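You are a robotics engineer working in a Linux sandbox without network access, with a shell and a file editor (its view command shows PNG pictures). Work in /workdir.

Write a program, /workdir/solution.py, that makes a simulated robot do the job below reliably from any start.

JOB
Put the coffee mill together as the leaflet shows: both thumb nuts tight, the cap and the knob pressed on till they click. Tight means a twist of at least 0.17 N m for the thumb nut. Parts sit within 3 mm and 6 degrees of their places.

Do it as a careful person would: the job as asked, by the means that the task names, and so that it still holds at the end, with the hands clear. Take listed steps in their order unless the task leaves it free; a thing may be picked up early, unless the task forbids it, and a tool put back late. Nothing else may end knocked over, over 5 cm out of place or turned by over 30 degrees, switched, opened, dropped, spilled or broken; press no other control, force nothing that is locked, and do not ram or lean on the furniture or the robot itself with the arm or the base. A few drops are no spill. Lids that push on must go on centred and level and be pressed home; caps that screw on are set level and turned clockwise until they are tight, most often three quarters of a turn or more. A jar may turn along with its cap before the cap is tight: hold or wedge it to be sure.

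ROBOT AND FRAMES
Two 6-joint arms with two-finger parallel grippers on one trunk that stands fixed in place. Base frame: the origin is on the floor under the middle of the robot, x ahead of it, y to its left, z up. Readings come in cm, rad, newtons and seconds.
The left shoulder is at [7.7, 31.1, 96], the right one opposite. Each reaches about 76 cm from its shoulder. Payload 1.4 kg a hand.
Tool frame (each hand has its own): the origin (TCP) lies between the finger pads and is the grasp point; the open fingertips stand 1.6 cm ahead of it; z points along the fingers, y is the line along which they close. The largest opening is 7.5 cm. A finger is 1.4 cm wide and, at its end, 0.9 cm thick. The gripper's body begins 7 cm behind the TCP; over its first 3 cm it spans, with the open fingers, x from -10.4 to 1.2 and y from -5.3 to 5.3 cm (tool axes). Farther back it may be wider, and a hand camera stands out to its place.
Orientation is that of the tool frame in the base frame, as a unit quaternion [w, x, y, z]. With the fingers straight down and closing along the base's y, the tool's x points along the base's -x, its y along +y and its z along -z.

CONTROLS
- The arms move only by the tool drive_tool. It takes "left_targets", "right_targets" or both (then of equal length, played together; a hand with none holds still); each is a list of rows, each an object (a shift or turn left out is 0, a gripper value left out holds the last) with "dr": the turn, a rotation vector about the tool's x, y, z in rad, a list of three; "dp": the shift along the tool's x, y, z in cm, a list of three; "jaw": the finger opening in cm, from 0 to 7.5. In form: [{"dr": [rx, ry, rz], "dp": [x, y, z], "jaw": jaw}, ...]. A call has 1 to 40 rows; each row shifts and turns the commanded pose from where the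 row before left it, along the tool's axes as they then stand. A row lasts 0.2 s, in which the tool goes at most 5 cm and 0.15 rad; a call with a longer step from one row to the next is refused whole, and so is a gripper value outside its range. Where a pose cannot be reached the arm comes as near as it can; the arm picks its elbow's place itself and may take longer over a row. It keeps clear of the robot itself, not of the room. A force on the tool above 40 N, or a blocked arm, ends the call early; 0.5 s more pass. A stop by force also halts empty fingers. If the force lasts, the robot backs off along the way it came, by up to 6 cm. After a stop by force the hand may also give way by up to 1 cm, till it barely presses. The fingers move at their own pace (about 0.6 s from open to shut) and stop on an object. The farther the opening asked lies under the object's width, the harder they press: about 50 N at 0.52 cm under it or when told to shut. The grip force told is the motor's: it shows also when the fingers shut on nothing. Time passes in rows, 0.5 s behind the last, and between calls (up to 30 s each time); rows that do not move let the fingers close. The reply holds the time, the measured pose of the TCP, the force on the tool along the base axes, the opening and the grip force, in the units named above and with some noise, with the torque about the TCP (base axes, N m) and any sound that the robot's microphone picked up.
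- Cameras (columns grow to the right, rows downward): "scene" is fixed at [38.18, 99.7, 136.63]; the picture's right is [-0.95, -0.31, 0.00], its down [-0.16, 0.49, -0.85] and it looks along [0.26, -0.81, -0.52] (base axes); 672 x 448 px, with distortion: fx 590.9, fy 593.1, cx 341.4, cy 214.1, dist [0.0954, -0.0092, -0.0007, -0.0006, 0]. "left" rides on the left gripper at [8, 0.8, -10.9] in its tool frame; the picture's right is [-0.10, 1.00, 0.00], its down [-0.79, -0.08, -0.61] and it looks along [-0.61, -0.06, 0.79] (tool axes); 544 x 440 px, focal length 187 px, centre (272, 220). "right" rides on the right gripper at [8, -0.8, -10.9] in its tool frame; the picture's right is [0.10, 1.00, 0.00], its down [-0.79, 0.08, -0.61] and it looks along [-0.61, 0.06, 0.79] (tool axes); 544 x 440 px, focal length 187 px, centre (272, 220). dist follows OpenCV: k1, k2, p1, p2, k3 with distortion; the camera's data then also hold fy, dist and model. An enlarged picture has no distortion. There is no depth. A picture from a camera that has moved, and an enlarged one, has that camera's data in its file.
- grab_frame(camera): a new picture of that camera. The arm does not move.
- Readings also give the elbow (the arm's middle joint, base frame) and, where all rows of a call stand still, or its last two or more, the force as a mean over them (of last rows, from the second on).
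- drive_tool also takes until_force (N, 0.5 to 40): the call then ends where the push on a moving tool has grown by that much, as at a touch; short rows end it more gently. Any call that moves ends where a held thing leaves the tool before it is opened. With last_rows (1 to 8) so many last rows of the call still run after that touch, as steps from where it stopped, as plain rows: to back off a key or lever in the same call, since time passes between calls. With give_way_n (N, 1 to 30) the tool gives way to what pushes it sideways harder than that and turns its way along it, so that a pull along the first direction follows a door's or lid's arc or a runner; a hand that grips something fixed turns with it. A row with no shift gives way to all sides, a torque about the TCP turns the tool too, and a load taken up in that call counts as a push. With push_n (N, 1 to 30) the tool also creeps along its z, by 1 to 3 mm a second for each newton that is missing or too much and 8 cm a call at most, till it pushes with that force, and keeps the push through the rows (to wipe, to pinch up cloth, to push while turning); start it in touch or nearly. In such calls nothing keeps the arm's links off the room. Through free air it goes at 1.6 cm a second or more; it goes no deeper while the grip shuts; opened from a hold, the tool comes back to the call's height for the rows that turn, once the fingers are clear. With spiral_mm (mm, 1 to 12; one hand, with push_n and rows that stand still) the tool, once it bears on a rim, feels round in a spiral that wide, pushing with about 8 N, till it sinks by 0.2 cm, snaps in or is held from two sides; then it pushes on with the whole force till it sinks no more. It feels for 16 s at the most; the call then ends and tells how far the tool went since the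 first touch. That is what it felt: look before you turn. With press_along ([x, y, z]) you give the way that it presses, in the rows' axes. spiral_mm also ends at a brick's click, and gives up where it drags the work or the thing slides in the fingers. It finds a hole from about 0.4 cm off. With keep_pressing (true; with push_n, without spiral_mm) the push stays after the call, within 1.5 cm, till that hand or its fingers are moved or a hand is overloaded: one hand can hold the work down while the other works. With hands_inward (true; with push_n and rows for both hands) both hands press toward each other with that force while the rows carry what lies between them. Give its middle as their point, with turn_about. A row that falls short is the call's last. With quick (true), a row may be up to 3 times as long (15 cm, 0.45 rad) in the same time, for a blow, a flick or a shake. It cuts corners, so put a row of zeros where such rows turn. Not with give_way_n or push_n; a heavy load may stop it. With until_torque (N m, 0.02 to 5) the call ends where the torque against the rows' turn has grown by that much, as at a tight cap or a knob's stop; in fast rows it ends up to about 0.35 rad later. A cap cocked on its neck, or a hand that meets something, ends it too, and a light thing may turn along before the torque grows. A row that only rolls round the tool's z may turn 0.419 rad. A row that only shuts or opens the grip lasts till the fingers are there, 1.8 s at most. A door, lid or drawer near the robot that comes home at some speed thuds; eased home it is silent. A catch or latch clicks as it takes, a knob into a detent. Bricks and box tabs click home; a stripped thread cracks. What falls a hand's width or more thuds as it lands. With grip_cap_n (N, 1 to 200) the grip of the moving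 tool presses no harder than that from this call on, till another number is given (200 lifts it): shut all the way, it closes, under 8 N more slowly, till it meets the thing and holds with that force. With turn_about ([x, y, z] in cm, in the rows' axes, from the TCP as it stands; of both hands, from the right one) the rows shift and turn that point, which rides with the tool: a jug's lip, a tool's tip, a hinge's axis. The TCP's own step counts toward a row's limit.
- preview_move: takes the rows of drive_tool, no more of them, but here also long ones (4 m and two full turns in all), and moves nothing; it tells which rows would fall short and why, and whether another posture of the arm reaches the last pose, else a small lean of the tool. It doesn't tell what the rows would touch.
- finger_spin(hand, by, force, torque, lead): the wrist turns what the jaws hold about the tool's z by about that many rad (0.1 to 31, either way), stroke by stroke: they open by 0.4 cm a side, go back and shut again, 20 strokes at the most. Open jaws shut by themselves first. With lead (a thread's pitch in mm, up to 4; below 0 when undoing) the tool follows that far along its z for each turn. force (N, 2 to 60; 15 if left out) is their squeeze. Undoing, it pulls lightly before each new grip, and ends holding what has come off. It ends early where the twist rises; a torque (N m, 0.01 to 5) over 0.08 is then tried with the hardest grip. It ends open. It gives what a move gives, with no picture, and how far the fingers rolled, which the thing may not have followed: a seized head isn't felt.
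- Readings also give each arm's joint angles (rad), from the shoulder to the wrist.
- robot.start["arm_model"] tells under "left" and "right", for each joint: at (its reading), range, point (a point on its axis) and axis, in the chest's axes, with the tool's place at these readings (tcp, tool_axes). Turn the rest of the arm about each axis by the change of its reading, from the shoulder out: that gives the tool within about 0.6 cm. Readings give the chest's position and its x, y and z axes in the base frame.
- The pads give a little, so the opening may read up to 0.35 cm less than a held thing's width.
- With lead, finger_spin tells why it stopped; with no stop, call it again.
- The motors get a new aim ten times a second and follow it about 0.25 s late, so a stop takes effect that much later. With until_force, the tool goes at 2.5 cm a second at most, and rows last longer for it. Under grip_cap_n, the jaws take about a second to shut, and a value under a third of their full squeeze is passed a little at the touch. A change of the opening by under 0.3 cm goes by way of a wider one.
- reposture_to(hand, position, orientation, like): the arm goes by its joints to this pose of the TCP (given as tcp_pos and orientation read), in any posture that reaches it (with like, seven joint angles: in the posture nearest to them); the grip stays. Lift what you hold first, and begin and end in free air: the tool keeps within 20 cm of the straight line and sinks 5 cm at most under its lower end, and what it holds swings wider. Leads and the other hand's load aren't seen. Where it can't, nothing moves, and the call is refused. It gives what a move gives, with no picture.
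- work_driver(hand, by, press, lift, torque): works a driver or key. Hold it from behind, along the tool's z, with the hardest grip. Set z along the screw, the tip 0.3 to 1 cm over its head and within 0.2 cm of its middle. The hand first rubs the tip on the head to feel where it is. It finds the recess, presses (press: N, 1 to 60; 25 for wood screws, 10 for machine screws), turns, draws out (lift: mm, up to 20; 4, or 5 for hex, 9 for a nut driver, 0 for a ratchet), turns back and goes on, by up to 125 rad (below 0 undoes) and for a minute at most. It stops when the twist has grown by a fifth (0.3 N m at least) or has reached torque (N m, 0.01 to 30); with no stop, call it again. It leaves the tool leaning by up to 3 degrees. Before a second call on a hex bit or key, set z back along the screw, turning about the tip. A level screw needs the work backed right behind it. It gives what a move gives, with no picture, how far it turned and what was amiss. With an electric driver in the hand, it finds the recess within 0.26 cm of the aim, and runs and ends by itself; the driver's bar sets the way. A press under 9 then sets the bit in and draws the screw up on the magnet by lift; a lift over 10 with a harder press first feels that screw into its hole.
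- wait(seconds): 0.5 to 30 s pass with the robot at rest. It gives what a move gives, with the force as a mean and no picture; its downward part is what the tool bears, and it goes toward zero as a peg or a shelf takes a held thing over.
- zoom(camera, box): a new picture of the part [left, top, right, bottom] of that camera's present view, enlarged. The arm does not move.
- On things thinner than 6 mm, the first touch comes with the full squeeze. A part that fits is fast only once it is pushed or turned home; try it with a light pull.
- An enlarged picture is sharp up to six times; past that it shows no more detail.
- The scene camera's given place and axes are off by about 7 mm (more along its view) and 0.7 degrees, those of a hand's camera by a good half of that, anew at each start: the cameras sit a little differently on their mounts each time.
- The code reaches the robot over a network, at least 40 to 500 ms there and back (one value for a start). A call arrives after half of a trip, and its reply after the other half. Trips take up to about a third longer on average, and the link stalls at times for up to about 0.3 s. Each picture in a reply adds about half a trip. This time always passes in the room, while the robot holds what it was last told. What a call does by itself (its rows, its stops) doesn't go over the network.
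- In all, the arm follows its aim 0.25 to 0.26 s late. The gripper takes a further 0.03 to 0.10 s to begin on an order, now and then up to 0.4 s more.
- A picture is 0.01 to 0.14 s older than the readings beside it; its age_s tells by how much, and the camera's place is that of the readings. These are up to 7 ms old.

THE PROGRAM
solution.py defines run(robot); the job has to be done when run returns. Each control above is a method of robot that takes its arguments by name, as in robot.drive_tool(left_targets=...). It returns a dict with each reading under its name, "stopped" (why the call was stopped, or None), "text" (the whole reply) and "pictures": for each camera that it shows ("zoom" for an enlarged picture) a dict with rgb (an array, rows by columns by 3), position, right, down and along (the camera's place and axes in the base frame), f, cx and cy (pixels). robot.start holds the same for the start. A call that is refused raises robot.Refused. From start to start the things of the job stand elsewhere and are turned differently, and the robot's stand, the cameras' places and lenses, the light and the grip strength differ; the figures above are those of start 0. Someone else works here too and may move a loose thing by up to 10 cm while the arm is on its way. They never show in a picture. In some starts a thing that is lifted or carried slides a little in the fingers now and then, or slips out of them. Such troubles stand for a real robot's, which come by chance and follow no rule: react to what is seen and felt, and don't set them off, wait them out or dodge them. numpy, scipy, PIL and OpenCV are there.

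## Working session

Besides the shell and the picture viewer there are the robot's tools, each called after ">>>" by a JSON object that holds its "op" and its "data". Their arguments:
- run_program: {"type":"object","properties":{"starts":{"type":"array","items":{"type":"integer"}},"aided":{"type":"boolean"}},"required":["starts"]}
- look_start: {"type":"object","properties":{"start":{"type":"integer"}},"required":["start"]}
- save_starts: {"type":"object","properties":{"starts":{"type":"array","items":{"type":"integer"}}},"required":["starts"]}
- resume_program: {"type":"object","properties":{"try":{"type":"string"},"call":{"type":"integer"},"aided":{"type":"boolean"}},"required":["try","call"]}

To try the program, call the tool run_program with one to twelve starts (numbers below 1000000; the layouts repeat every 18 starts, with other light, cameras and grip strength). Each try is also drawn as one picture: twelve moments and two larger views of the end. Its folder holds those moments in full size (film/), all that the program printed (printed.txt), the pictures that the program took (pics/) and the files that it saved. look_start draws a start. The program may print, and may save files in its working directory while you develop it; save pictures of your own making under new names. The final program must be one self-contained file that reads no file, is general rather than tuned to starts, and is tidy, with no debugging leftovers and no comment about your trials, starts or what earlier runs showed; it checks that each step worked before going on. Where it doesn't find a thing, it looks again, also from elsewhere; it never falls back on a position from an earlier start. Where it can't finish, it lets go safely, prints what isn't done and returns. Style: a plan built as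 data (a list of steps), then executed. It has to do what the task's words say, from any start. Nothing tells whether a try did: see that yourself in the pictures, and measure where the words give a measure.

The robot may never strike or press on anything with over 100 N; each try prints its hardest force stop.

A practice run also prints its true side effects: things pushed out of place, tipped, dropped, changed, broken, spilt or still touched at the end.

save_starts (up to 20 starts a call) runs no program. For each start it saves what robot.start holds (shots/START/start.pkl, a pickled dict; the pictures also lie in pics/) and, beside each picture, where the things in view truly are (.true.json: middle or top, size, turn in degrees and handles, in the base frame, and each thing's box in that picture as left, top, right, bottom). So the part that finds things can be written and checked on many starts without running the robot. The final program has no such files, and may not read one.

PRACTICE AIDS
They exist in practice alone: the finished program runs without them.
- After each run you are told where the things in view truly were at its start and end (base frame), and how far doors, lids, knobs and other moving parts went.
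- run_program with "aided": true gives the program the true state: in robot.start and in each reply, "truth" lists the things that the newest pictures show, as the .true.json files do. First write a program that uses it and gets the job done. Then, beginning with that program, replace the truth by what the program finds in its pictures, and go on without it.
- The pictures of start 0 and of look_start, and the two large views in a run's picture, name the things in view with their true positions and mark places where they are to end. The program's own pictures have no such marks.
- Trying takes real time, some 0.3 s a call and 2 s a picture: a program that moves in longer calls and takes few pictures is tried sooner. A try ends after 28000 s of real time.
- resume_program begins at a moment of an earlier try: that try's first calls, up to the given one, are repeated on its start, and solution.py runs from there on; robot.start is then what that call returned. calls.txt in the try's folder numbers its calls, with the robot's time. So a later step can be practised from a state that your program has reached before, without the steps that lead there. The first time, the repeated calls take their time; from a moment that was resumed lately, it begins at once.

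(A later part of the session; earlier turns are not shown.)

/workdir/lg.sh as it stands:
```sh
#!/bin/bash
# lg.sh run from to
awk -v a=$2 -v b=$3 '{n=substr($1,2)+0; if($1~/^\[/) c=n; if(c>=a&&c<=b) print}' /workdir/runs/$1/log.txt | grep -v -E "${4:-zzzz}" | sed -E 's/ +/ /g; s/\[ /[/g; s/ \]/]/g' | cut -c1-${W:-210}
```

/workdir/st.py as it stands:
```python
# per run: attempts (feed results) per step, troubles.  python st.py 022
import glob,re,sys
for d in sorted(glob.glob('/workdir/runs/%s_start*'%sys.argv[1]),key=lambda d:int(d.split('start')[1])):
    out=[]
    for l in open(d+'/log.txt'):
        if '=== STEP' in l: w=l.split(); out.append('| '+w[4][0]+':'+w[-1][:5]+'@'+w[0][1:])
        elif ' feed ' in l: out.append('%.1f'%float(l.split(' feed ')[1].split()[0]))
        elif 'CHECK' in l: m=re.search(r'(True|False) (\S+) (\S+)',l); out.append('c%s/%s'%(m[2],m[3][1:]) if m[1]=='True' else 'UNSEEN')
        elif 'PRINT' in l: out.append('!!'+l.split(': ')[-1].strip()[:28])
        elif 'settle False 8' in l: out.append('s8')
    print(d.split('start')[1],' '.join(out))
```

```bash
cd /workdir && export OMP_NUM_THREADS=1 && python st.py 027 | sed -E 's/.*f:hoppe@/f:hoppe@/' | cut -c1-700; cat dry.py | head -80
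```

```text
f:hoppe@293 -0.1 c0.06/.69 | f:nut@341 -0.0 c0.67/.65 | t:nut@389 c0.07/.62 | f:nut@636 -0.0 c0.64/.67 | t:nut@700 c0.05/.66 | f:cover@898 -0.0 c0.03/.65 | f:ring@942 -0.1 c0.06/.67 | f:crank@988 -0.2 c-0.01/.69 | p:cap@1043 -0.2 c0.0/.77 | p:knob@1103 -0.4 c0.07/.8 !![1165 1960s] PRINT The mill 
f:hoppe@300 -0.0 c0.09/.73 | f:nut@344 -0.0 c0.64/.68 | t:nut@381 c0.07/.68 | f:nut@536 -0.2 c0.67/.66 | t:nut@608 c0.0/.68 | f:cover@823 -0.0 c0.04/.68 | f:ring@873 -0.0 c0.06/.74 | f:crank@923 -0.1 c0.01/.69 | p:cap@974 -0.1 c0.03/.81 | p:knob@1028 -0.5 c0.12/.82 !![1083 1826s] PRINT The mill 
f:hoppe@302 -0.1 c0.07/.71 | f:nut@343 -0.1 c0.62/.64 | t:nut@389 c0.06/.64 | f:nut@611 0.7 -0.0 c0.65/.66 | t:nut@675 c0.06/.65 | f:cover@835 -0.1 c0.02/.69 | f:ring@888 -0.0 c0.07/.7 | f:crank@934 -0.1 c-0.04/.68 | p:cap@982 -0.1 c-0.0/.79 | p:knob@1035 1.2 -0.3 c0.05/.81 !![1117 1854s] PRINT The mill 
f:hoppe@303 -0.1 c0.07/.68 | f:nut@359 0.0 c0.61/.63 | t:nut@402 c0.06/.65 | f:nut@557 0.4 -0.3 c0.64/.7 | t:nut@632 c0.01/.65 | f:cover@905 -0.0 c0.04/.66 | f:ring@960 0.0 c0.06/.68 | f:crank@1006 -0.0 c-0.03/.66 | p:cap@1054 -0.2 c0.0/.8 | p:knob@1112 -0.5 c0.14/.81 !![1164 2079s] PRINT The mill 
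f:hoppe@320 -0.0 c0.06/.64 | f:nut@370 0.0 c0.68/.67 | t:nut@414 c0.07/.66 | f:nut@602 -0.0 c0.7/.67 | t:nut@644 c0.03/.63 | f:cover@803 -0.0 c0.04/.65 | f:ring@846 !!the right hand finds no free | f:ring@856 !!the right hand finds no free | f:ring@856 !!the right hand finds no free | f:ring@856 !!the right hand finds no free | f:ring@856 !!the right hand finds no free | f:ring@856 !!the right hand finds no free !!fit setting ring, fit crank,
79 | f:cup@44 -0.1 c4.74/.63 | p:cup@84 0.1 c0.08/.7 | f:spind@100 2.6 2.2 -0.0 c0.02/.73 | f:burr@175 0.0 c0.04/.75 | f:burr@228 -0.1 c0.02/.69 | f:sprin@268 !!the left hand finds no free  | f:sprin@277 !!the left hand finds no free  | f:sprin@277 !!the left hand finds no free  | f:sprin@277 !!the left hand finds no free  | f:sprin@277 !!the left hand finds no free  | f:sprin@277 !!the left hand finds no free  !!fit coil spring, fit hopper,
f:hoppe@278 -0.2 c0.06/.67 | f:nut@323 -0.0 c0.64/.64 | t:nut@365 c0.06/.67 | f:nut@522 0.0 c0.66/.65 | t:nut@562 c0.05/.65 | f:cover@734 0.0 c0.04/.67 | f:ring@786 0.0 c0.09/.71 | f:crank@828 -0.1 c-0.0/.69 | p:cap@875 -0.2 c0.01/.8 | p:knob@927 -0.3 c0.12/.82 !![991 1953s] PRINT The mill i
f:hoppe@281 0.2 c0.05/.7 | f:nut@329 -0.0 c0.63/.64 | t:nut@370 c0.06/.63 | f:nut@620 0.0 c0.65/.73 | t:nut@668 c-0.03/.65 | f:cover@860 -0.0 c0.03/.68 | f:ring@907 0.1 c0.07/.71 | f:crank@949 -0.1 c-0.02/.66 | p:cap@997 -0.1 c-0.01/.8 | p:knob@1054 -0.4 c0.08/.81 !![1116 2012s] PRINT The mill 
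f:hoppe@298 -0.3 c0.04/.7 | f:nut@345 0.0 c0.64/.57 | t:nut@390 c0.03/.53 | f:nut@548 -0.1 c0.7/.58 | t:nut@590 c0.04/.6 | f:cover@795 -0.0 c0.03/.64 | f:ring@843 -0.0 c0.07/.71 | f:crank@888 -0.1 c-0.01/.61 | p:cap@944 -0.1 c0.01/.76 | p:knob@998 -0.3 c0.11/.8 !![1062 1768s] PRINT The mill 
f:hoppe@279 -0.1 c0.05/.7 | f:nut@325 -0.1 c0.65/.66 | t:nut@364 c0.06/.64 | f:nut@531 0.1 c0.66/.73 | t:nut@578 c0.04/.67 | f:cover@759 -0.0 c0.04/.66 | f:ring@802 0.1 c0.07/.74 | f:crank@851 -0.0 c-0.02/.69 | p:cap@894 -0.1 c0.0/.81 | p:knob@950 -0.5 c0.05/.82 !![1014 1721s] PRINT The mill 
f:hoppe@292 -0.1 c0.09/.68 | f:nut@334 !!the part slipped out of the  | f:nut@353 -0.1 c0.65/.65 | t:nut@397 !!the fingers came off the thu | t:nut@409 !!the left camera does not mak | t:nut@415 !!the fingers came off the thu | t:nut@432 !!the fingers came off the thu | t:nut@445 !!the fingers came off the thu | t:nut@459 c0.06/.66 | f:nut@610 !!the thumb nut is nowhere to  | f:nut@653 !!the thumb nut is nowhere to  | f:nut@692 !!the thumb nut is nowhere to  | f:nut@736 !!the thumb nut is nowhere to  | f:nut@777 !!the thumb nut is nowhere to  | f:nut@818 !!the thumb nut is nowhere to  !!fit thumb nut, tighten thumb
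f:hoppe@333 -0.1 c0.1/.7 | f:nut@380 -0.0 c0.62/.66 | t:nut@422 c0.07/.72 | f:nut@605 !!the part slipped out of the  | f:nut@626 -0.0 c0.62/.63 | t:nut@670 c0.05/.67 | f:cover@804 -0.0 c0.03/.68 | f:ring@847 0.0 c0.08/.7 | f:crank@891 !!no hand can take the crank t | f:crank@891 !!no hand can take the crank t | f:crank@898 !!no hand can take the crank t | f:crank@903 !!no hand can take the crank t | f:crank@908 !!no hand can take the crank t | f:crank@913 !!no hand can take the crank t !!fit crank, press_on spindle 
# dry run of the whole plan with a perfect robot: tests planning only.  python dry.py LAYOUT [seed for moved parts]
exec(open('/workdir/ideal.py').read())
def LOG(*a): pass
def G(g): return g
stats={'rows':0,'rests':0,'blind':0,'mingap':99}
def follow(s,poses,jaw=None,free=True,push=(0,0,0),**o):
    for T in poses:
        q=s.joints_for(T,s.q)
        if q is None: raise Trouble(f'the {s.side} arm does not reach that far')
        s.q=s.aim=q; stats['rows']+=1
    stats['mingap']=min(stats['mingap'],s.gap_to_other(s.q))
    s.tool.T=s.calibration.predict(s.q)[0]
    if jaw is not None: setjaw(s,jaw or 2.2)
    if s.held and s.held.seat: s.held.clicked=True
    return {'text':'click'}
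def setjaw(s,j): s.jaw=j; s.fingers.shape=hand_shape(j)
Arm.follow=follow; Arm.relax=lambda s:None; Arm.open=lambda s,w=OPEN:setjaw(s,w)
Arm.settle=lambda s,T,*a,**k:0*bool(follow(s,[T])); Arm.resync=lambda s:None; Fitter.on_course=lambda *a:True
Arm.dip=lambda s,T,*a,**k:follow(s,[T])
Arm.picture=lambda *a,**k:None; Arm.learn=lambda *a:None; Arm.twist=lambda *a:.3
class Fit:
    def __init__(s,*a,**k): pass
_g=Handler.grip
def grip(s,part,g):
    Arm.shut=lambda a,f:(setjaw(a,part.kind.width),part.kind.width)[1]
    notes.append(f'{part.name[-6:]}:{g.arm.side[0]}{180-lean_of(g.hold)/DEG:.0f}({g.score:.1f})'); _g(s,part,g)
Handler.grip=grip
Scout.look_over=lambda *a:None; Fitter.find_crank=lambda *a:None; Bench.orient=lambda *a:None; Bench.examine=lambda *a:1; Handler.inspect=lambda *a:1; Fitter.sight=lambda *a:None
NutTurner.gauge=lambda s:setattr(s.nut,'T',s.bench.at(s.seat,0))
_ni=NutTurner.__init__
def ni(s,*a): _ni(s,*a); notes.append('[%s%.0f]'%(s.arm.side[0],(s.high-s.low)/DEG))
NutTurner.__init__=ni
def locate(s,arm,part,seat,far):
    if s.action!='fit': part.T=s.at(seat,0)
    return True
Fitter.locate=locate
def feed(arm,home,*a): follow(arm,[home]); return 0
Fitter.feed=staticmethod(feed)
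_w=Planner.watch
def watch(s,arm,*work):
    _w(s,arm,*work); d=norm((arm.camera.place-s.mill.place)[:2])
    if arm.T[2,3]>99.9 and arm.T[0,3]<31: notes.append('BLIND')
    elif d>36: notes.append('w%.0f'%d)
Planner.watch=watch
i=int(sys.argv[1]); b=ideal(i); notes=[]; t=time.process_time()
for arm in b.arms: follow(arm,[tool_pose((40,arm.base[1],100),0,.5)])
rng=np.random.default_rng(int(os.environ['MOVE'])) if 'MOVE' in os.environ else None
first,last=map(int,os.environ.get('STEPS','0,99').split(','))
assemble(b,first)
def displace(name):
    p=next(p for p in b.parts if p.name==name and not p.seat)
    for _ in range(200):
        a=rng.uniform(0,6.28); T=pose(b.on_floor(p.place+rng.uniform(3,10)*np.array([np.cos(a),np.sin(a),0]))[0],yaw_of(p.T)+rng.normal(0,.1))
        if b.room(p.kind.skin,[shifted(T,.1*UP)],b.obstacles(p))[:-1].min()>0.05 and b.room(p.kind.skin,[T],[o for o in b.solids if o is not p])[:-1].min()>1: p.T=T; return
try:
    for b.action,seat in PLAN[first:last]:
        if rng and b.action in('fit','press_on') and seat.part!='spindle' and rng.random()<.5: displace(seat.part); notes.append('*')
        getattr(b,b.action)(seat)
    b.stand_down(); res='ok'
except Trouble as e:
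    res=f'FAIL {b.action} {seat.part}: {e}'; tb=sys.exc_info()[2]; names=[]
    while tb.tb_next: tb=tb.tb_next; names.append(tb.tb_frame.f_code.co_name)
    L=tb.tb_frame.f_locals
    if 'nodes' in L:
        a=L['arm']; print(names,'nodes',[T[:3,3].round().tolist() for T in L['nodes']],'reached',L['reached'],'ends',[round(r,2) for _,r in L['ends']],'apart',L['apart'],'other',a.other.T[:3,3],'gap',a.gap_to_other(a.joints_for(L['goal'])),heading_of(a.T)/DEG,heading_of(L['goal'])/DEG)
        for T in (a.T,L['goal']): print({o.name:round(r,2) for o,r in zip(L['obstacles']+[Body('table')],b.room(L['points'],[T],L['obstacles'])[:,0]) if r<3})
print(i,res,'rows',stats['rows'],'gap %.1f'%stats['mingap'],'cpu %.0f'%(time.process_time()-t),' '.join(notes))
```

```bash
cd /workdir && cat devmore.py | head -70; cat build.py; W=200 ./lg.sh 027_start78 846 858 "learn" | head -20;  W=200 ./lg.sh 027_start88 889 900 "learn" | head -30
```

```text
import types,io
def G(g): return np.r_[g[:3],g[3:]/DEG]
def _mod():
    m=types.ModuleType(__name__); m.__dict__.update(globals()); sys.modules[__name__]=m
_named={**{'k'+k:v for k,v in KINDS.items()},**{'s'+k:v.shape for k,v in KINDS.items()},**{k:v for k,v in globals().items() if isinstance(v,Shape)}}
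class _P(pickle.Pickler):
    def persistent_id(s,o):
        if isinstance(o,Proxy): return 'robot'
        if isinstance(o,(Shape,Kind,Seat)): return next((k for k,v in _named.items() if v is o),None)
def save_state(bench,name):
    if __name__!='__main__': _mod()
    os.makedirs('st',exist_ok=True)
    for a in bench.arms:
        for k in ('rgb','smooth','gx','gy','maps'): a.lens.__dict__.pop(k,None)
    with open(f'st/{_calls[0]}.pkl','wb') as f: _P(f).dump(bench)
    LOG('STATE',name,_calls[0])
def load_state(path,robot=None):
    class U(pickle.Unpickler):
        def persistent_load(s,k): return robot if k=='robot' else _named[k]
        def find_class(s,m,n): return globals()[n] if n in globals() and m in('<run_path>','__main__','solution') else super().find_class(m,n)
    b=U(open(path,'rb')).load()
    return b
def before(cls,name,f0):
    if not hasattr(cls,name): return
    f=getattr(cls,name)
    def g(s,*a,**k): f0(s,*a,**k); return f(s,*a,**k)
    setattr(cls,name,g)
_best=best_of
def best_of(*a,**k):
    r=_best(*a,**k); _last['fit']=r[1] or _last.get('fit'); return r
Part.clicked=False; Part.seen_from=np.array([20,0,100.]); Arm.run=math.inf
def _sw(s,r,end,*a,**k): LOG('  swing %.0f'%(end/DEG),'twist %.2f'%s.arm.twist(s.nut.place),'jaw',s.arm.jaw,'off',rot(-UP*end)@gap_between(s.tool(end),s.arm.T,s.nut.place+UP)[:3])
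hook(NutTurner,'swing',_sw)
hook(NutTurner,'__init__',lambda s,r,*a:LOG('stroke',s.arm.side,s.high/DEG,s.low/DEG))
hook(NutTurner,'gauge',lambda s,r:LOG('gauge',round(s.left,3),round(_last['fit'].match(s.nut),2)))
hook(NutTurner,'pull_tight',lambda s,r:LOG('  firm',r,np.array(s.twists)))
hook(Fitter,'on_course',lambda s,r,arm,seat:LOG('  course',r,G(gap_between(s.at(seat,seat.loose,arm.held.world),arm.held.world))))
hook(Fitter,'find_crank',lambda s,r,*a:LOG('  crank',round(_last['fit'].match(s.mounted('crank')),2),round(wrap(yaw_of(s.mounted('crank').world)-yaw_of(s.mill.T))/DEG,1),'cpu %.1f'%_last['cpu']))
_rs=Arm.resync
def _r(s):
    n=_calls[0]; q=s.q; need=s.run>90; _rs(s)
    if need: LOG('   resync',s.side,'REFUSED' if s.run else 'moved',(s.q-q)/DEG)
Arm.resync=_r
hook(Bench,'orient',lambda s,r,arm:LOG('  orient cpu %.1f'%_last['cpu'],'mill',s.mill.place,round(yaw_of(s.mill.T)/DEG,1)) if _last['cpu']>3 else None)
PLAN=build_plan(); build_plan=lambda:list(PLAN)
_named.update({'seat%d'%k:st[1] for k,st in enumerate(PLAN)})
def _pre(action):
    def f(s,seat):
        if sys._getframe(2).f_code.co_name not in ('execute','experiment'): return
        s.dev_step=[k for k,st in enumerate(PLAN) if st[0]==action and st[1] is seat][0]; save_state(s,seat.part); LOG('=== STEP',action,seat.part)
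    return f
if 'quick' in DEV_ARGS:
    def _t(s,seat): s.part_in(seat).attach(s.mill)
    Assembler.tighten=_t
if 'soft' in DEV_ARGS:
    _tight=Assembler.tighten
    def _t(s,seat):
        try: _tight(s,seat)
        except Exception as e:
            LOG(traceback.format_exc()); print('soft: tighten failed: '+str(e)[:80]); s.recover(seat,e)
    Assembler.tighten=_t
for _a in {a for a,_ in PLAN}: before(Assembler,_a,_pre(_a))
before(Handler,'grip',lambda s,part,g:LOG('pick',part.name,g.arm.side,'score %.2f'%g.score,'tilt %.0f'%(180-lean_of(g.hold)/DEG),'heads',np.array([heading_of(g.source@g.hold),heading_of(g.goal@g.hold)])/DEG))
hook(Planner,'route',lambda s,r,arm,*a:LOG(' route',arm.side,[T[:3,3].round().tolist() for T in r],'cpu %.1f'%_last['cpu']))
def inhand(arm):
    p=arm.held; T=inv(pose(arm.T[:3,3],heading_of(arm.T)))@p.world; c=apply(inv(pose(arm.T[:3,3],heading_of(arm.T))),apply(arm.T,FINGER_CORNER))
    return np.r_[apply(T,p.kind.grip)-c,T[:2,2]/DEG,yaw_of(T)/DEG]
def _ins(s,r,arm,*a,**k): LOG('  inspect',r,'inhand',inhand(arm)); overlay(_last['fit'].outlines,'inspect')
hook(Handler,'inspect',_ins)
def inmill(s,T): T=inv(s.mill.T)@T; return np.r_[T[:3,3],T[:2,2]/DEG,yaw_of(T)/DEG]
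import glob,sys
src=''.join(open(f).read() for f in sorted(glob.glob('/workdir/src/*.py')))
if len(sys.argv)>1:
    src+='\n\nDEV_ARGS=%r\n'%(sys.argv[2:],)+open('/workdir/devhook.py').read()
open('/workdir/solution.py','w').write(src)
[846 1573s] CHECK hopper cover True 0.04 0.65 [0.11 -0.02 14.45 -0.06 0.07 156.99]
[846 1573s] STATE setting ring 846
[846 1573s] === STEP fit setting ring
[846 1573s] pick setting ring right score -0.18 tilt 45 heads [-60. 28.4]
[846 1573s] route right [[46.0, -29.0, 81.0]] cpu 0.9
[847 1586s] play right 16 at [45.74 -28.76 80.95] lag [-0.23 0.71 -0.62 0.9 0.43 0.69] sag [-0. -0.12 -0.01 0. -0.05 0.01] F [-0.6 0.1 0.1] jaw 7.5
[849 1586s] examine setting ring 0.61 [47.87 -32.75 74.42] -60.0 hue [-0.4 -0.98]
[850 1588s] resync right moved [0.1 -0.01 -0.09 0.19 0.01 0.11]
[851 1589s] play right 3 at [46.64 -30.92 77.72] lag [-0.21 0.95 0.1 -0.4 -0.2 -0.5] sag [-0. -0.12 -0.01 0.02 -0.04 0.03] F [-0.2 0.4 0.3] jaw 5.79
[852 1591s] play right 4 at [47.53 -31.82 76.37] lag [-0.2 0.57 0.02 -1.19 -0.37 -0.64] sag [-0. -0.11 -0.04 0.04 -0.03 0.02] F [-2.2 -0.1 1.2] jaw 5.79
[853 1592s] play right 1 at [47.29 -31.94 76.22] lag [-0.18 0.5 0.06 0.31 -0.42 -0.29] sag [-0. -0.13 -0.01 0.01 -0.03 0.] F [-1.9 -0.6 0.7] jaw 5.79
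[853 1592s] settle 0.6 1 [0.09 0.05 0.02 -0.37 -0.69 0.31]
[854 1594s] play right 0 at [47.19 -31.95 76.18] lag [-0.15 0.46 0.17 -0.09 -0.31 -0.29] sag [-0. -0.13 -0.01 0.01 -0.03 0.] F [-0.3 0.2 0.] jaw 3.25
[855 1595s] play right 3 at [47.23 -31.91 78.19] lag [0.15 -0.87 -0.2 0.26 -0.23 -0.13] sag [-0. -0.13 -0.01 0.01 -0.03 0.] F [0. -0.8 -1.2] jaw 3.25
[856 1595s] inspect 0.7831060346303128 inhand [0.24 0.04 0.08 -0.26 0.37 0.65]
[856 1595s] PRINT fit setting ring: the right hand finds no free way
[856 1595s] STATE setting ring 856
[856 1595s] === STEP fit setting ring
[856 1595s] PRINT fit setting ring: the right hand finds no free way
[856 1595s] STATE setting ring 856
[891 1504s] CHECK setting ring True 0.08 0.7 [0.04 -0.14 16.6 0.39 0.96 127.76]
[891 1504s] STATE crank 891
[891 1504s] === STEP fit crank
[891 1504s] PRINT fit crank: no hand can take the crank to its place
[891 1504s] STATE crank 891
[891 1504s] === STEP fit crank
[891 1504s] route left [[40.0, 29.0, 99.0]] cpu 0.8
[892 1512s] play left 9 at [40.06 29.39 99.09] lag [-0.01 0.69 -0.7 0.54 0.6 0.87] sag [-0.04 -0.11 -0.1 -0.03 -0.02 0.05] F [-1.3 0.5 -0.7] jaw 7.5
[894 1512s] find crank None cpu 9.1
[894 1512s] route right [[37.0, -25.0, 99.0]] cpu 0.7
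[895 1526s] play right 13 at [36.92 -25.19 99.22] lag [-0.19 -0.65 0.57 0.62 -0.08 -0.21] sag [-0.02 -0.01 -0.17 0.07 -0.08 -0.01] F [1. 0.3 0.5] jaw 7.48
[898 1526s] examine crank 0.74 [42.1 -21.04 75.65] -86.8 hue [0.01 -0.09]
[898 1526s] find crank [42.1 -21.04 75.65] cpu 10.1
[898 1526s] PRINT fit crank: no hand can take the crank to its place
[898 1526s] STATE crank 898
[898 1526s] === STEP fit crank
[900 1526s] find crank None cpu 8.7
```

```bash
cd /workdir && W=190 ./lg.sh 027_start86 334 353 "learn" | head -40; echo ......; W=190 ./lg.sh 027_start86 395 470 "zzz" | cut -c1-190 | head -130
```

```text
[334 576s] CHECK hopper True 0.09 0.68 [0.05 -0.02 9.54 -0.04 -0.23 0.21]
[334 576s] STATE thumb nut 334
[334 576s] === STEP fit thumb nut
[334 576s] pick thumb nut left score 1.58 tilt 45 heads [15. -59.99]
[334 576s] route left [[61.0, 42.0, 81.0]] cpu 0.8
[335 591s] play left 16 at [60.99 42.21 81.2] lag [-0.1 1.12 -1.2 0.77 0.54 0.46] sag [-0.01 -0.1 -0.1 0.03 0.05 -0.01] F [-2.5 -0.7 1.] jaw 7.5
[337 591s] examine thumb nut 0.7 [64.92 43.45 74.51] 15.0 hue [0.09 -0.75]
[338 593s] resync left moved [0.01 -0.03 -0.03 -0.09 -0.1 -0.]
[339 594s] play left 3 at [62.88 43.06 78.25] lag [-0.14 1.14 -1.07 -0.41 0.23 -0.11] sag [0. -0.07 -0.13 0.04 0.07 -0.01] F [-2.9 -1. 1.1] jaw 4.74
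[340 596s] play left 4 at [64. 43.03 76.73] lag [0.04 0.81 -0.31 0.09 -0.42 0.3] sag [0.01 -0.05 -0.16 0.05 0.07 0.01] F [-2. -0.2 1.6] jaw 4.74
[341 597s] play left 1 at [63.89 43.25 76.69] lag [-0.08 0.85 0.51 -0.81 -0.25 0.03] sag [-0. -0.04 -0.13 0.02 0.06 0.01] F [0.9 0.3 0.3] jaw 4.74
[342 598s] play left 1 at [63.84 43.16 76.5] lag [-0.14 0.67 0.37 -0.84 -0.47 -0.22] sag [-0. -0.04 -0.13 0.02 0.06 0.01] F [-0.3 -0.4 0.3] jaw 4.74
[342 598s] settle 0.6 2 [0.11 0.03 0.02 -0.09 0.32 0.1]
[343 600s] play left 0 at [63.77 43.08 76.28] lag [-0.15 0.68 -0.31 -0.03 -0.29 -0.17] sag [-0. -0.04 -0.13 0.02 0.06 0.01] F [1.1 0.8 0.1] jaw 2.14
[344 601s] play left 3 at [63.84 43.1 78.1] lag [-0.12 -1.3 0.05 0.24 -0.28 -0.17] sag [-0. -0.04 -0.13 0.02 0.06 0.01] F [0. 1.4 -0.5] jaw 2.14
[345 601s] inspect 0.80481352245044 inhand [0.43 0.02 0.24 0.14 -0.55 0.25]
[345 601s] route right [[30.0, -42.0, 100.0]] cpu 1.1
[346 611s] play right 23 at [29.97 -41.83 99.74] lag [-0.44 0.84 -1.33 0.82 -0.3 -0.38] sag [0.01 -0.04 -0.07 0.05 -0. -0.04] F [-0.4 0.6 -0.8] jaw 7.49
[346 611s] route left [[49.0, 22.0, 96.0], [53.0, 16.0, 89.0]] cpu 1.3
[347 615s] TEXT ['stopped in row 10 (left hand): the held thing left the tool; the commanded pose is now the measured one'] stopped in row 10 (left hand): the held thing left the tool; the c
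[347 615s] PRINT fit thumb nut: the part slipped out of the left hand
[348 616s] play left 1 at [56.87 33.04 87.33] lag [0.01 -0.3 -0. 0.01 -0.01 0.] sag [-0. -0.07 -0.1 -0. 0.06 0.01] F [-2.1 0.5 -0.1] jaw 0.03
[349 617s] play left 1 at [56.9 33.07 87.37] lag [0.05 -0.32 0.09 -0.01 0.02 -0.01] sag [-0. -0.07 -0.1 -0. 0.06 0.01] F [-0.7 -0.4 0.2] jaw 3.51
[350 618s] play left 3 at [55.96 33.58 87.8] lag [-0.17 -1.67 0.77 0.91 -0.71 -0.62] sag [-0. -0.07 -0.1 -0. 0.06 0.01] F [1.1 -0.5 -0.4] jaw 3.51
[351 619s] resync left moved [0.06 0.08 -0.13 0.08 0.11 0.]
[352 621s] play left 2 at [54.24 34.27 90.58] lag [-0.2 -0.54 0.12 1.03 -0.5 -0.26] sag [-0. -0.07 -0.1 -0. 0.06 0.01] F [-1.3 -0.1 -0.7] jaw 3.51
[353 622s] play left 0 at [54.07 34.24 90.5] lag [-0.18 -0.5 0.07 0.61 -0.41 -0.15] sag [0. -0.05 -0.13 0.03 0.05 0.01] F [1.6 -0.3 0.6] jaw 7.5
[353 622s] STATE thumb nut 353
[353 622s] === STEP fit thumb nut
[353 622s] pick thumb nut left score 1.58 tilt 45 heads [0. -59.99]
[353 622s] route left [[61.0, 37.0, 81.0]] cpu 0.8
......
[397 683s] learn left surprise [0.04 -0.09 -0.05] [0.05 0.05 -0.07] rest 0.016 {'thumb nut': 0.65, 'mill': 0.68}
[397 683s] learn right surprise [0.02 -0. -0.] [0.01 0.01 0.01] rest 0.002 {'thumb nut': 0.65, 'mill': 0.68}
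[397 683s] CHECK thumb nut True 0.65 0.65 [-6.04 0.01 10.5 0.07 0.42 30.06]
[397 683s] STATE thumb nut 397
[397 683s] === STEP tighten thumb nut
[397 683s] stroke left -17.511211226961198 -91.5112112269612
[397 683s] route left [[51.0, 19.0, 90.0]] cpu 0.6
[398 690s] play left 3 at [50.67 18.86 90.29] lag [-0.45 -0.77 0.8 -0.53 -0.63 0.05] sag [0.01 -0.02 -0.17 0.05 0.03 0.01] F [1.1 -1. 0.3] jaw 3.52
[399 690s] learn left surprise [-0.07 0.01 0.04] [-0.17 0.15 -0.02] rest 0.0 {'mill': 0.71, 'tray': 0.83}
[400 690s] examine thumb nut 0.69 [53.26 15.42 84.62] -54.5 hue [0.26 -0.91]
[401 693s] play left 3 at [52.05 17.25 87.74] lag [0.16 0.59 -0.38 -0.65 0.3 0.06] sag [0. -0.02 -0.16 0.06 0.01 -0.01] F [-1. -1.1 -0.3] jaw 3.09
[402 695s] play left 4 at [52.79 16.36 86.6] lag [0.35 0.64 -0.44 -0.69 0.44 0.2] sag [-0. -0.03 -0.14 0.06 0. -0.03] F [-0.8 -0.3 0.6] jaw 3.09
[402 695s] settle 0.9 0 [-0.11 -0.14 -0.08 0.13 -0.08 -0.22]
[403 697s] play left 5 at [52.48 15.51 86.52] lag [0.35 -0.74 0.49 -0.53 0.45 0.35] sag [0. -0.05 -0.13 0.05 0.01 -0.04] F [1.5 -0.1 0.5] jaw 3.09
[403 697s] swing -18 twist -0.04 jaw 3.09 off [-0.02 0.15 0.01]
[405 697s] learn left surprise [0.09 0.03 -0.06] [-0.05 -0.13 0.23] rest 0.0 {'mill': 0.67, 'thumb nut': 0.64}
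[405 697s] gauge 0.604 0.64
[406 703s] play left 10 at [52.6 16.12 85.47] lag [-0.25 0.41 -0.43 -1.01 0.06 -0.77] sag [0. -0.05 -0.13 0.05 0.01 -0.04] F [-2.9 -1.7 -1.4] jaw 2.33
[406 703s] PRINT tighten thumb nut: the fingers came off the thumb nut
[407 704s] play left 0 at [53.56 16.19 86.31] lag [-0.04 0.16 1.76 -0.87 0.68 0.08] sag [0. -0.05 -0.13 0.05 0.01 -0.04] F [0.9 0. 0.8] jaw 3.52
[408 706s] play left 3 at [53.57 17.37 87.02] lag [-0.3 0.24 0.4 -0.1 0.32 -0.44] sag [0. -0.05 -0.13 0.05 0.01 -0.04] F [-2. -1.6 0.2] jaw 3.52
[409 707s] resync left moved [0.08 -0.08 0.06 -0.04 -0.03 0.]
[409 707s] STATE thumb nut 409
[409 707s] === STEP tighten thumb nut
[409 707s] stroke left -17.48543526963338 -91.48543526963338
[409 707s] route left [[51.0, 19.0, 90.0]] cpu 0.4
[410 711s] play left 6 at [50.19 19.06 89.61] lag [0.17 -0.89 -0.21 -0.39 0.29 0.08] sag [0. -0.05 -0.13 0.05 0.01 -0.04] F [0.6 0.8 -0.3] jaw 3.12
[411 711s] PRINT tighten thumb nut: the left camera does not make out the mill and the trays
[412 719s] play left 0 at [50.07 19.06 89.57] lag [0.17 -0.75 -0.45 -0.4 0.3 0.1] sag [0. -0.05 -0.16 0.07 0. -0.06] F [-0.3 -0.5 -0.4] jaw 3.52
[413 721s] play left 3 at [49.11 20.03 90.33] lag [-0.33 -0.45 0.38 0.18 -0.62 -0.24] sag [0. -0.05 -0.16 0.07 0. -0.06] F [-0.5 0.7 -0.3] jaw 3.52
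[414 722s] play left 2 at [47.53 21.85 92.17] lag [-0.13 -1.01 0.26 -0.36 -0.49 0.06] sag [0. -0.05 -0.16 0.07 0. -0.06] F [0.3 -0.8 -0.6] jaw 3.52
[415 723s] play left 0 at [47.49 21.91 92.39] lag [-0.04 -0.65 0.2 -0.44 -0.33 0.02] sag [0.01 -0.07 -0.16 0.04 -0.01 -0.04] F [1. 0. -0.4] jaw 7.5
[415 723s] STATE thumb nut 415
[415 723s] === STEP tighten thumb nut
[415 723s] stroke left -17.48543526963338 -91.48543526963338
[415 723s] route left [[51.0, 19.0, 90.0]] cpu 0.7
[416 727s] play left 3 at [50.62 19.17 90.15] lag [0.25 0.88 -0.66 -0.46 0.22 0.2] sag [0.01 -0.07 -0.16 0.04 -0.01 -0.04] F [-2.3 0.1 0.2] jaw 5.68
[417 727s] learn left surprise [0.12 0.1 0.13] [0.07 -0.02 0.11] rest 0.0 {'mill': 0.7, 'tray': 0.87}
[418 727s] examine thumb nut 0.66 [53.18 15.38 84.56] -54.5 hue [0.27 -0.96]
[419 730s] play left 3 at [51.97 17.47 87.78] lag [0.43 0.82 -0.39 -0.87 0.36 0.58] sag [0.01 -0.06 -0.16 0.06 -0.02 -0.04] F [-1.9 0.2 0.] jaw 3.28
[420 732s] play left 4 at [52.66 16.23 86.52] lag [0.16 0.78 -0.58 -0.63 0.07 0.32] sag [0.02 -0.06 -0.15 0.04 -0.02 -0.02] F [-2.3 0.6 -0.4] jaw 3.16
[420 732s] settle 0.4 0 [-0.05 -0.06 -0.05 -0.18 0.03 -0.21]
[421 734s] play left 5 at [52.51 15.34 86.55] lag [0.21 -0.78 0.76 -0.66 0.52 0.5] sag [0.02 -0.06 -0.15 0.04 -0.04 -0.02] F [1.2 0.2 -1.1] jaw 3.16
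[421 734s] swing -17 twist -0.01 jaw 3.16 off [0.07 -0.03 0.09]
[423 734s] learn left surprise [0.01 0.04 -0.12] [-0.04 0.03 0.17] rest 0.0 {'mill': 0.68, 'thumb nut': 0.63}
[423 734s] gauge 0.587 0.63
[424 740s] play left 10 at [52.84 16.09 85.67] lag [-0.27 0.71 -0.42 -0.47 0.05 -0.61] sag [0.02 -0.06 -0.15 0.04 -0.04 -0.02] F [-3.6 -1.6 0.6] jaw 2.17
[424 740s] swing -91 twist 0.10 jaw 2.17 off [-0.01 -0.61 -0.68]
[425 744s] play left 10 at [52.49 15.46 86.44] lag [0.27 -0.71 0.5 -0.4 0.43 0.66] sag [0.02 -0.06 -0.15 0.04 -0.04 -0.02] F [2.5 0.4 -0.1] jaw 3.18
[425 744s] swing -17 twist -0.00 jaw 3.18 off [0.02 0.09 0.12]
[426 745s] resync left moved [-0.07 0.05 -0.01 -0. -0.07 0.]
[427 750s] play left 10 at [52.78 16.1 85.54] lag [-0.32 1.27 -1.66 0.63 0.01 -1.2] sag [0.02 -0.06 -0.15 0.04 -0.04 -0.02] F [-3.2 -2.4 -0.7] jaw 2.3
[427 750s] swing -91 twist 0.11 jaw 2.3 off [-0.03 -0.67 -0.79]
[428 754s] play left 10 at [52.44 15.37 86.44] lag [0.12 -0.58 0.5 -0.62 0.26 0.57] sag [0.02 -0.06 -0.15 0.04 -0.04 -0.02] F [1.4 0.3 -0.2] jaw 3.14
[428 754s] swing -17 twist -0.02 jaw 3.14 off [-0.01 -0.02 0.15]
[429 755s] resync left moved [-0.03 0.04 -0.08 0.22 -0.11 -0.]
[430 759s] play left 10 at [52.59 16.2 85.34] lag [-0.18 -0.03 0.34 -1.95 0.21 -0.04] sag [0.02 -0.06 -0.15 0.04 -0.04 -0.02] F [0.6 -0.8 -0.1] jaw 2.24
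[430 759s] PRINT tighten thumb nut: the fingers came off the thumb nut
[431 760s] play left 0 at [53.5 16.29 86.1] lag [0.02 0.16 1.47 -0.83 0.82 -0.15] sag [0.02 -0.06 -0.15 0.04 -0.04 -0.02] F [1.2 0.4 -0.3] jaw 3.54
[432 762s] play left 3 at [53.35 17.58 86.66] lag [-0.19 1.11 -1.58 1. 0.28 -0.2] sag [0.02 -0.06 -0.15 0.04 -0.04 -0.02] F [0.6 -1.1 0.3] jaw 3.54
[432 762s] STATE thumb nut 432
[432 762s] === STEP tighten thumb nut
[432 762s] stroke left -17.46340423686218 -91.46340423686217
[432 762s] route left [[51.0, 19.0, 90.0]] cpu 0.5
[433 767s] play left 6 at [50.06 19.22 89.71] lag [0.34 -0.33 -0.91 0.01 0.39 0.27] sag [0.02 -0.06 -0.15 0.04 -0.04 -0.02] F [0.7 0. 0.4] jaw 3.62
[434 767s] learn left surprise [-0.01 0.1 0.04] [0.01 0.2 0.15] rest 0.0 {'mill': 0.67, 'tray': 0.87}
[435 767s] examine thumb nut 0.65 [53.28 15.42 84.48] -54.5 hue [0.26 -0.95]
[436 771s] play left 3 at [52.04 17.32 87.6] lag [0.22 0.64 -0.46 -0.53 0.38 0.35] sag [0.02 -0.04 -0.18 0.07 -0.04 -0.02] F [-1.7 1.3 0.3] jaw 3.62
[437 772s] play left 4 at [52.89 16.33 86.52] lag [0.27 0.67 -0.45 -0.3 0.25 0.23] sag [0.02 -0.05 -0.17 0.07 -0.03 -0.02] F [-1.5 0. -0.4] jaw 3.62
[438 773s] play left 1 at [52.78 16.16 86.46] lag [0.18 0.6 -0.35 0.7 0.05 0.22] sag [0.03 -0.05 -0.16 0.09 -0.04 -0.02] F [-1.2 0. 0.3] jaw 3.14
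[438 773s] settle 0.6 1 [-0.07 0.06 -0.08 -0.15 -0.02 -0.14]
[439 776s] play left 5 at [52.46 15.5 86.48] lag [0.31 -0.55 0.38 -0.46 0.51 0.75] sag [0.03 -0.05 -0.16 0.09 -0.04 -0.02] F [0.9 -0.3 -0.6] jaw 3.14
[439 776s] swing -17 twist -0.02 jaw 3.14 off [-0.02 0.1 0.11]
[440 777s] resync left moved [-0.01 0.06 -0.09 0.24 0. -0.06]
[442 777s] learn left surprise [0.05 0.08 -0.05] [-0.14 -0.11 0.19] rest 0.0 {'mill': 0.68, 'thumb nut': 0.61}
[442 777s] gauge 0.53 0.61
[443 783s] play left 10 at [52.49 16.2 85.26] lag [-0.22 -0.17 0.56 -2.31 -0.15 -0.24] sag [0.03 -0.05 -0.16 0.09 -0.04 -0.02] F [0.9 -0.5 -1.5] jaw 2.31
[443 783s] PRINT tighten thumb nut: the fingers came off the thumb nut
[444 784s] play left 0 at [53.19 16.3 85.6] lag [0.04 0.09 0.53 -0.67 0.65 0.27] sag [0.03 -0.05 -0.16 0.09 -0.04 -0.02] F [-2. -1. -1.2] jaw 3.52
[445 785s] play left 3 at [53.21 17.38 86.39] lag [-0.42 1.03 -0.94 1.01 0.3 -0.51] sag [0.03 -0.05 -0.16 0.09 -0.04 -0.02] F [-2.2 -0.5 0.] jaw 3.52
[445 785s] STATE thumb nut 445
[445 785s] === STEP tighten thumb nut
[445 785s] stroke left -17.450638755977216 -91.45063875597721
[445 785s] route left [[51.0, 19.0, 90.0]] cpu 0.6
[446 790s] play left 6 at [50.06 19. 89.56] lag [0.19 -0.71 -0.57 -0.27 0.73 0.48] sag [0.03 -0.05 -0.16 0.09 -0.04 -0.02] F [1. -0.4 -0.4] jaw 3.13
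[447 790s] learn left surprise [-0.41 -0.02 -0.34] [0.13 -0.03 -0.11] rest 0.0 {'mill': 0.58, 'tray': 0.84}
[448 790s] examine thumb nut 0.63 [53.17 15.3 84.47] -54.5 hue [0.25 -0.9]
[449 793s] play left 3 at [51.89 17.18 87.54] lag [0.2 0.43 0.11 -1.56 0.46 0.43] sag [0.02 -0.05 -0.19 0.11 -0.02 -0.01] F [-1.1 0.7 0.3] jaw 3.13
[450 795s] play left 4 at [52.68 16.17 86.5] lag [0.32 0.6 -0.21 -0.89 0.66 0.32] sag [0.02 -0.07 -0.16 0.09 -0.01 -0.] F [-1.5 0.2 0.1] jaw 3.13
[451 796s] play left 1 at [52.53 15.95 86.36] lag [0.1 0.64 -0.26 0.38 0.33 0.06] sag [0.03 -0.08 -0.14 0.07 0.01 -0.] F [0.9 0.2 -0.6] jaw 3.13
[451 796s] settle 0.8 1 [0.07 0.15 0.01 -0.3 -0.61 -0.16]
[452 799s] play left 5 at [52.69 15.46 86.52] lag [0.22 -0.75 0.56 -0.58 0.22 0.5] sag [0.03 -0.08 -0.14 0.07 0.01 -0.] F [1.2 -0.7 -1.1] jaw 3.13
[452 799s] swing -17 twist 0.01 jaw 3.13 off [0.15 0.15 0.16]
[453 800s] resync left moved [-0.05 0.04 -0.08 0.19 -0.1 -0.12]
[455 800s] learn left surprise [0.27 0.04 0.14] [-0.18 0. 0.08] rest 0.0 {'mill': 0.67, 'thumb nut': 0.61}
[455 800s] gauge 0.525 0.61
[456 802s] play left 1 at [52.53 15.29 86.3] lag [0.05 0.06 0.01 0.5 -0.18 0.] sag [0.03 -0.08 -0.14 0.07 0.01 -0.] F [0.2 1.1 -0.3] jaw 3.13
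[456 802s] settle 0.4 1 [-0.01 0.06 -0.01 -0.45 -1.06 0.05]
[457 806s] play left 10 at [52.63 16.14 85.3] lag [-0.37 0.11 0.33 -1.63 -0.54 -0.36] sag [0.03 -0.08 -0.14 0.07 0.01 -0.] F [-4.4 -2. -0.4] jaw 2.32
[457 806s] PRINT tighten thumb nut: the fingers came off the thumb nut
[458 807s] play left 0 at [53.26 16.2 85.68] lag [-0.15 0.35 0.52 -0.35 0.03 -0.05] sag [0.03 -0.08 -0.14 0.07 0.01 -0.] F [0.6 -0.1 -0.7] jaw 3.49
[459 809s] play left 3 at [53.15 17.34 86.28] lag [-0.32 0.92 -1.29 1.06 0.09 -0.39] sag [0.03 -0.08 -0.14 0.07 0.01 -0.] F [0. -0.2 0.2] jaw 3.49
[459 809s] STATE thumb nut 459
[459 809s] === STEP tighten thumb nut
[459 809s] stroke left -17.47238513774505 -89.47238513774505
[459 809s] route left [[51.0, 19.0, 90.0]] cpu 0.5
[460 814s] play left 6 at [49.96 19.02 89.34] lag [0.21 -0.84 -0.58 -0.64 0.48 0.45] sag [0.03 -0.08 -0.14 0.07 0.01 -0.] F [0.2 1. 0.] jaw 3.09
[461 814s] learn left surprise [0.06 0.12 0.08] [-0.03 0.21 0.16] rest 0.0 {'mill': 0.67, 'tray': 0.85}
[462 814s] examine thumb nut 0.69 [53.31 15.33 84.45] -53.5 hue [0.26 -0.96]
[463 816s] play left 3 at [52. 17.32 87.59] lag [0.28 0.72 -0.08 -1.38 0.09 0.36] sag [0.03 -0.09 -0.17 0.06 0.01 0.01] F [-1.6 0.2 -0.7] jaw 3.09
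[464 818s] play left 4 at [52.73 16.14 86.41] lag [0.21 0.68 -0.4 -0.74 0.39 0.28] sag [0.03 -0.09 -0.14 0.04 -0.01 0.01] F [-0.5 0.9 -1.2] jaw 3.09
[464 818s] settle 0.4 0 [-0. -0.03 -0.06 0.03 -0.13 -0.06]
[465 820s] play left 5 at [52.6 15.38 86.44] lag [0.23 -0.8 0.64 -0.48 0.3 0.21] sag [0.03 -0.1 -0.14 0.03 -0.01 0.] F [0.1 0.2 -0.3] jaw 3.09
[465 820s] swing -17 twist -0.05 jaw 3.09 off [0.12 0.04 0.09]
[466 822s] resync left moved [-0.08 0.03 -0.04 0.04 -0.13 0.]
[468 822s] learn left surprise [0.02 -0.01 -0.09] [-0.04 -0.08 0.08] rest 0.0 {'mill': 0.66, 'thumb nut': 0.63}
[468 822s] gauge 0.503 0.63
[469 827s] play left 9 at [53.21 16.08 86.08] lag [-0.3 1.6 -0.92 1.09 -0.04 -0.75] sag [0.03 -0.1 -0.14 0.03 -0.01 0.] F [-1.3 -1.5 1.] jaw 2.35
[469 827s] swing -89 twist 0.05 jaw 2.35 off [-0.03 -0.21 -0.18]
[470 831s] play left 9 at [52.46 15.51 86.52] lag [0.35 -0.27 0.25 -0.64 0.55 0.51] sag [0.03 -0.1 -0.14 0.03 -0.01 0.] F [1.2 -0.6 -0.7] jaw 3.17
[470 831s] swing -17 twist -0.01 jaw 3.17 off [-0.05 0.12 0.29]
```

```bash
cd /workdir && cat ideal.py | head -50; sed -n 70,140p devmore.py; ls exp
```

```text
# offline bench built from the truth of a layout (no robot)
import glob,pickle,sys,types,time,os
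_src=''.join(open(f).read() for f in sorted(glob.glob('/workdir/src/*.py')))
exec(compile(_src,'solution_src','exec'))
np.set_printoptions(precision=2,suppress=True,linewidth=200)
TRUTH=pickle.load(open('/workdir/truth0.pkl','rb'))
START=pickle.load(open('/workdir/shots/0/start.pkl','rb'))
NAMES={'mill spindle':'spindle','bean hopper':'hopper','mill crank':'crank'}
def ideal(i):
    b=Assembler(types.SimpleNamespace(start=START))
    for t in TRUTH[i]:
        n=NAMES.get(t['name'],t['name'])
        if 'yaw' not in t: continue
        T=pose((*t['centre'][:2],t['foot_top_z'][0]),t['yaw']*DEG)
        if n=='coffee mill': b.mill=Body('mill',MILL,T)
        elif 'tray' in n: b.trays.append(Body('tray',TRAY,T))
        elif n in KINDS:
            k=KINDS[n]; b.add(Part(k,T@pose(-k.shape.middle*[1,1,0])))
    if len(b.trays)<2:
        cap=next(p for p in b.parts if p.name=='spindle cap'); T=cap.T@pose((-0.5,0,-0.5)); b.trays.append(Body('tray',TRAY,T))
    b.trays.sort(key=lambda t:-t.place[1])
    return b
PLAN=build_plan()
def assemble(b,upto):
    for action,seat in PLAN[:upto]:
        p=b.part_in(seat) or next(p for p in b.parts if p.name==seat.part and not p.seat)
        p.T=b.at(seat,seat.loose if action=='fit' else 0); p.seat=seat
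def inmill(s,T): T=inv(s.mill.T)@T; return np.r_[T[:3,3],T[:2,2]/DEG,yaw_of(T)/DEG]
def _si(s,r,arm,step,*a,**k):
    f=_last['fit']; LOG('  sight',{b.name:[round(float(t.mean()),2) for t in v] for b,v in f.support.items()},'inhand',inhand(arm),'part',inmill(s,arm.held.world),'guide',inmill(s,s.guide(step).world)); overlay(f.outlines,'sight')
hook(Assembler,'sight',_si)
_feed=Fitter.feed
def _fd(arm,*a):
    r=_feed(arm,*a); LOG('  feed %.2f'%r,arm.force); return r
Fitter.feed=staticmethod(_fd)
def _ch(s,r,arm,part,*a,**k): LOG('CHECK',part.name,r,round(s.distance(part,a[0]),2),round(_last['fit'].match(part),2),inmill(s,part.world)); overlay(_last['fit'].outlines,'check')
hook(Assembler,'locate',_ch)
_state=[a for a in DEV_ARGS if a.endswith('.pkl')]
if _state:
    def run(robot):
        bench=load_state(_state[0],robot); _calls[0]=int(os.path.basename(_state[0])[:-4])
        execute(bench,PLAN[bench.dev_step:])
_exp=[a for a in DEV_ARGS if a.endswith('.py')]
if _exp:
    exec(open(_exp[0]).read())
if _exp and _state:
    def run(robot):
        bench=load_state(_state[0],robot); _calls[0]=int(os.path.basename(_state[0])[:-4])
        experiment(bench,robot)
339.pkl
fat.py
nut1.py
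nut2.py
nut3.py
rays.py
sw1.py
```

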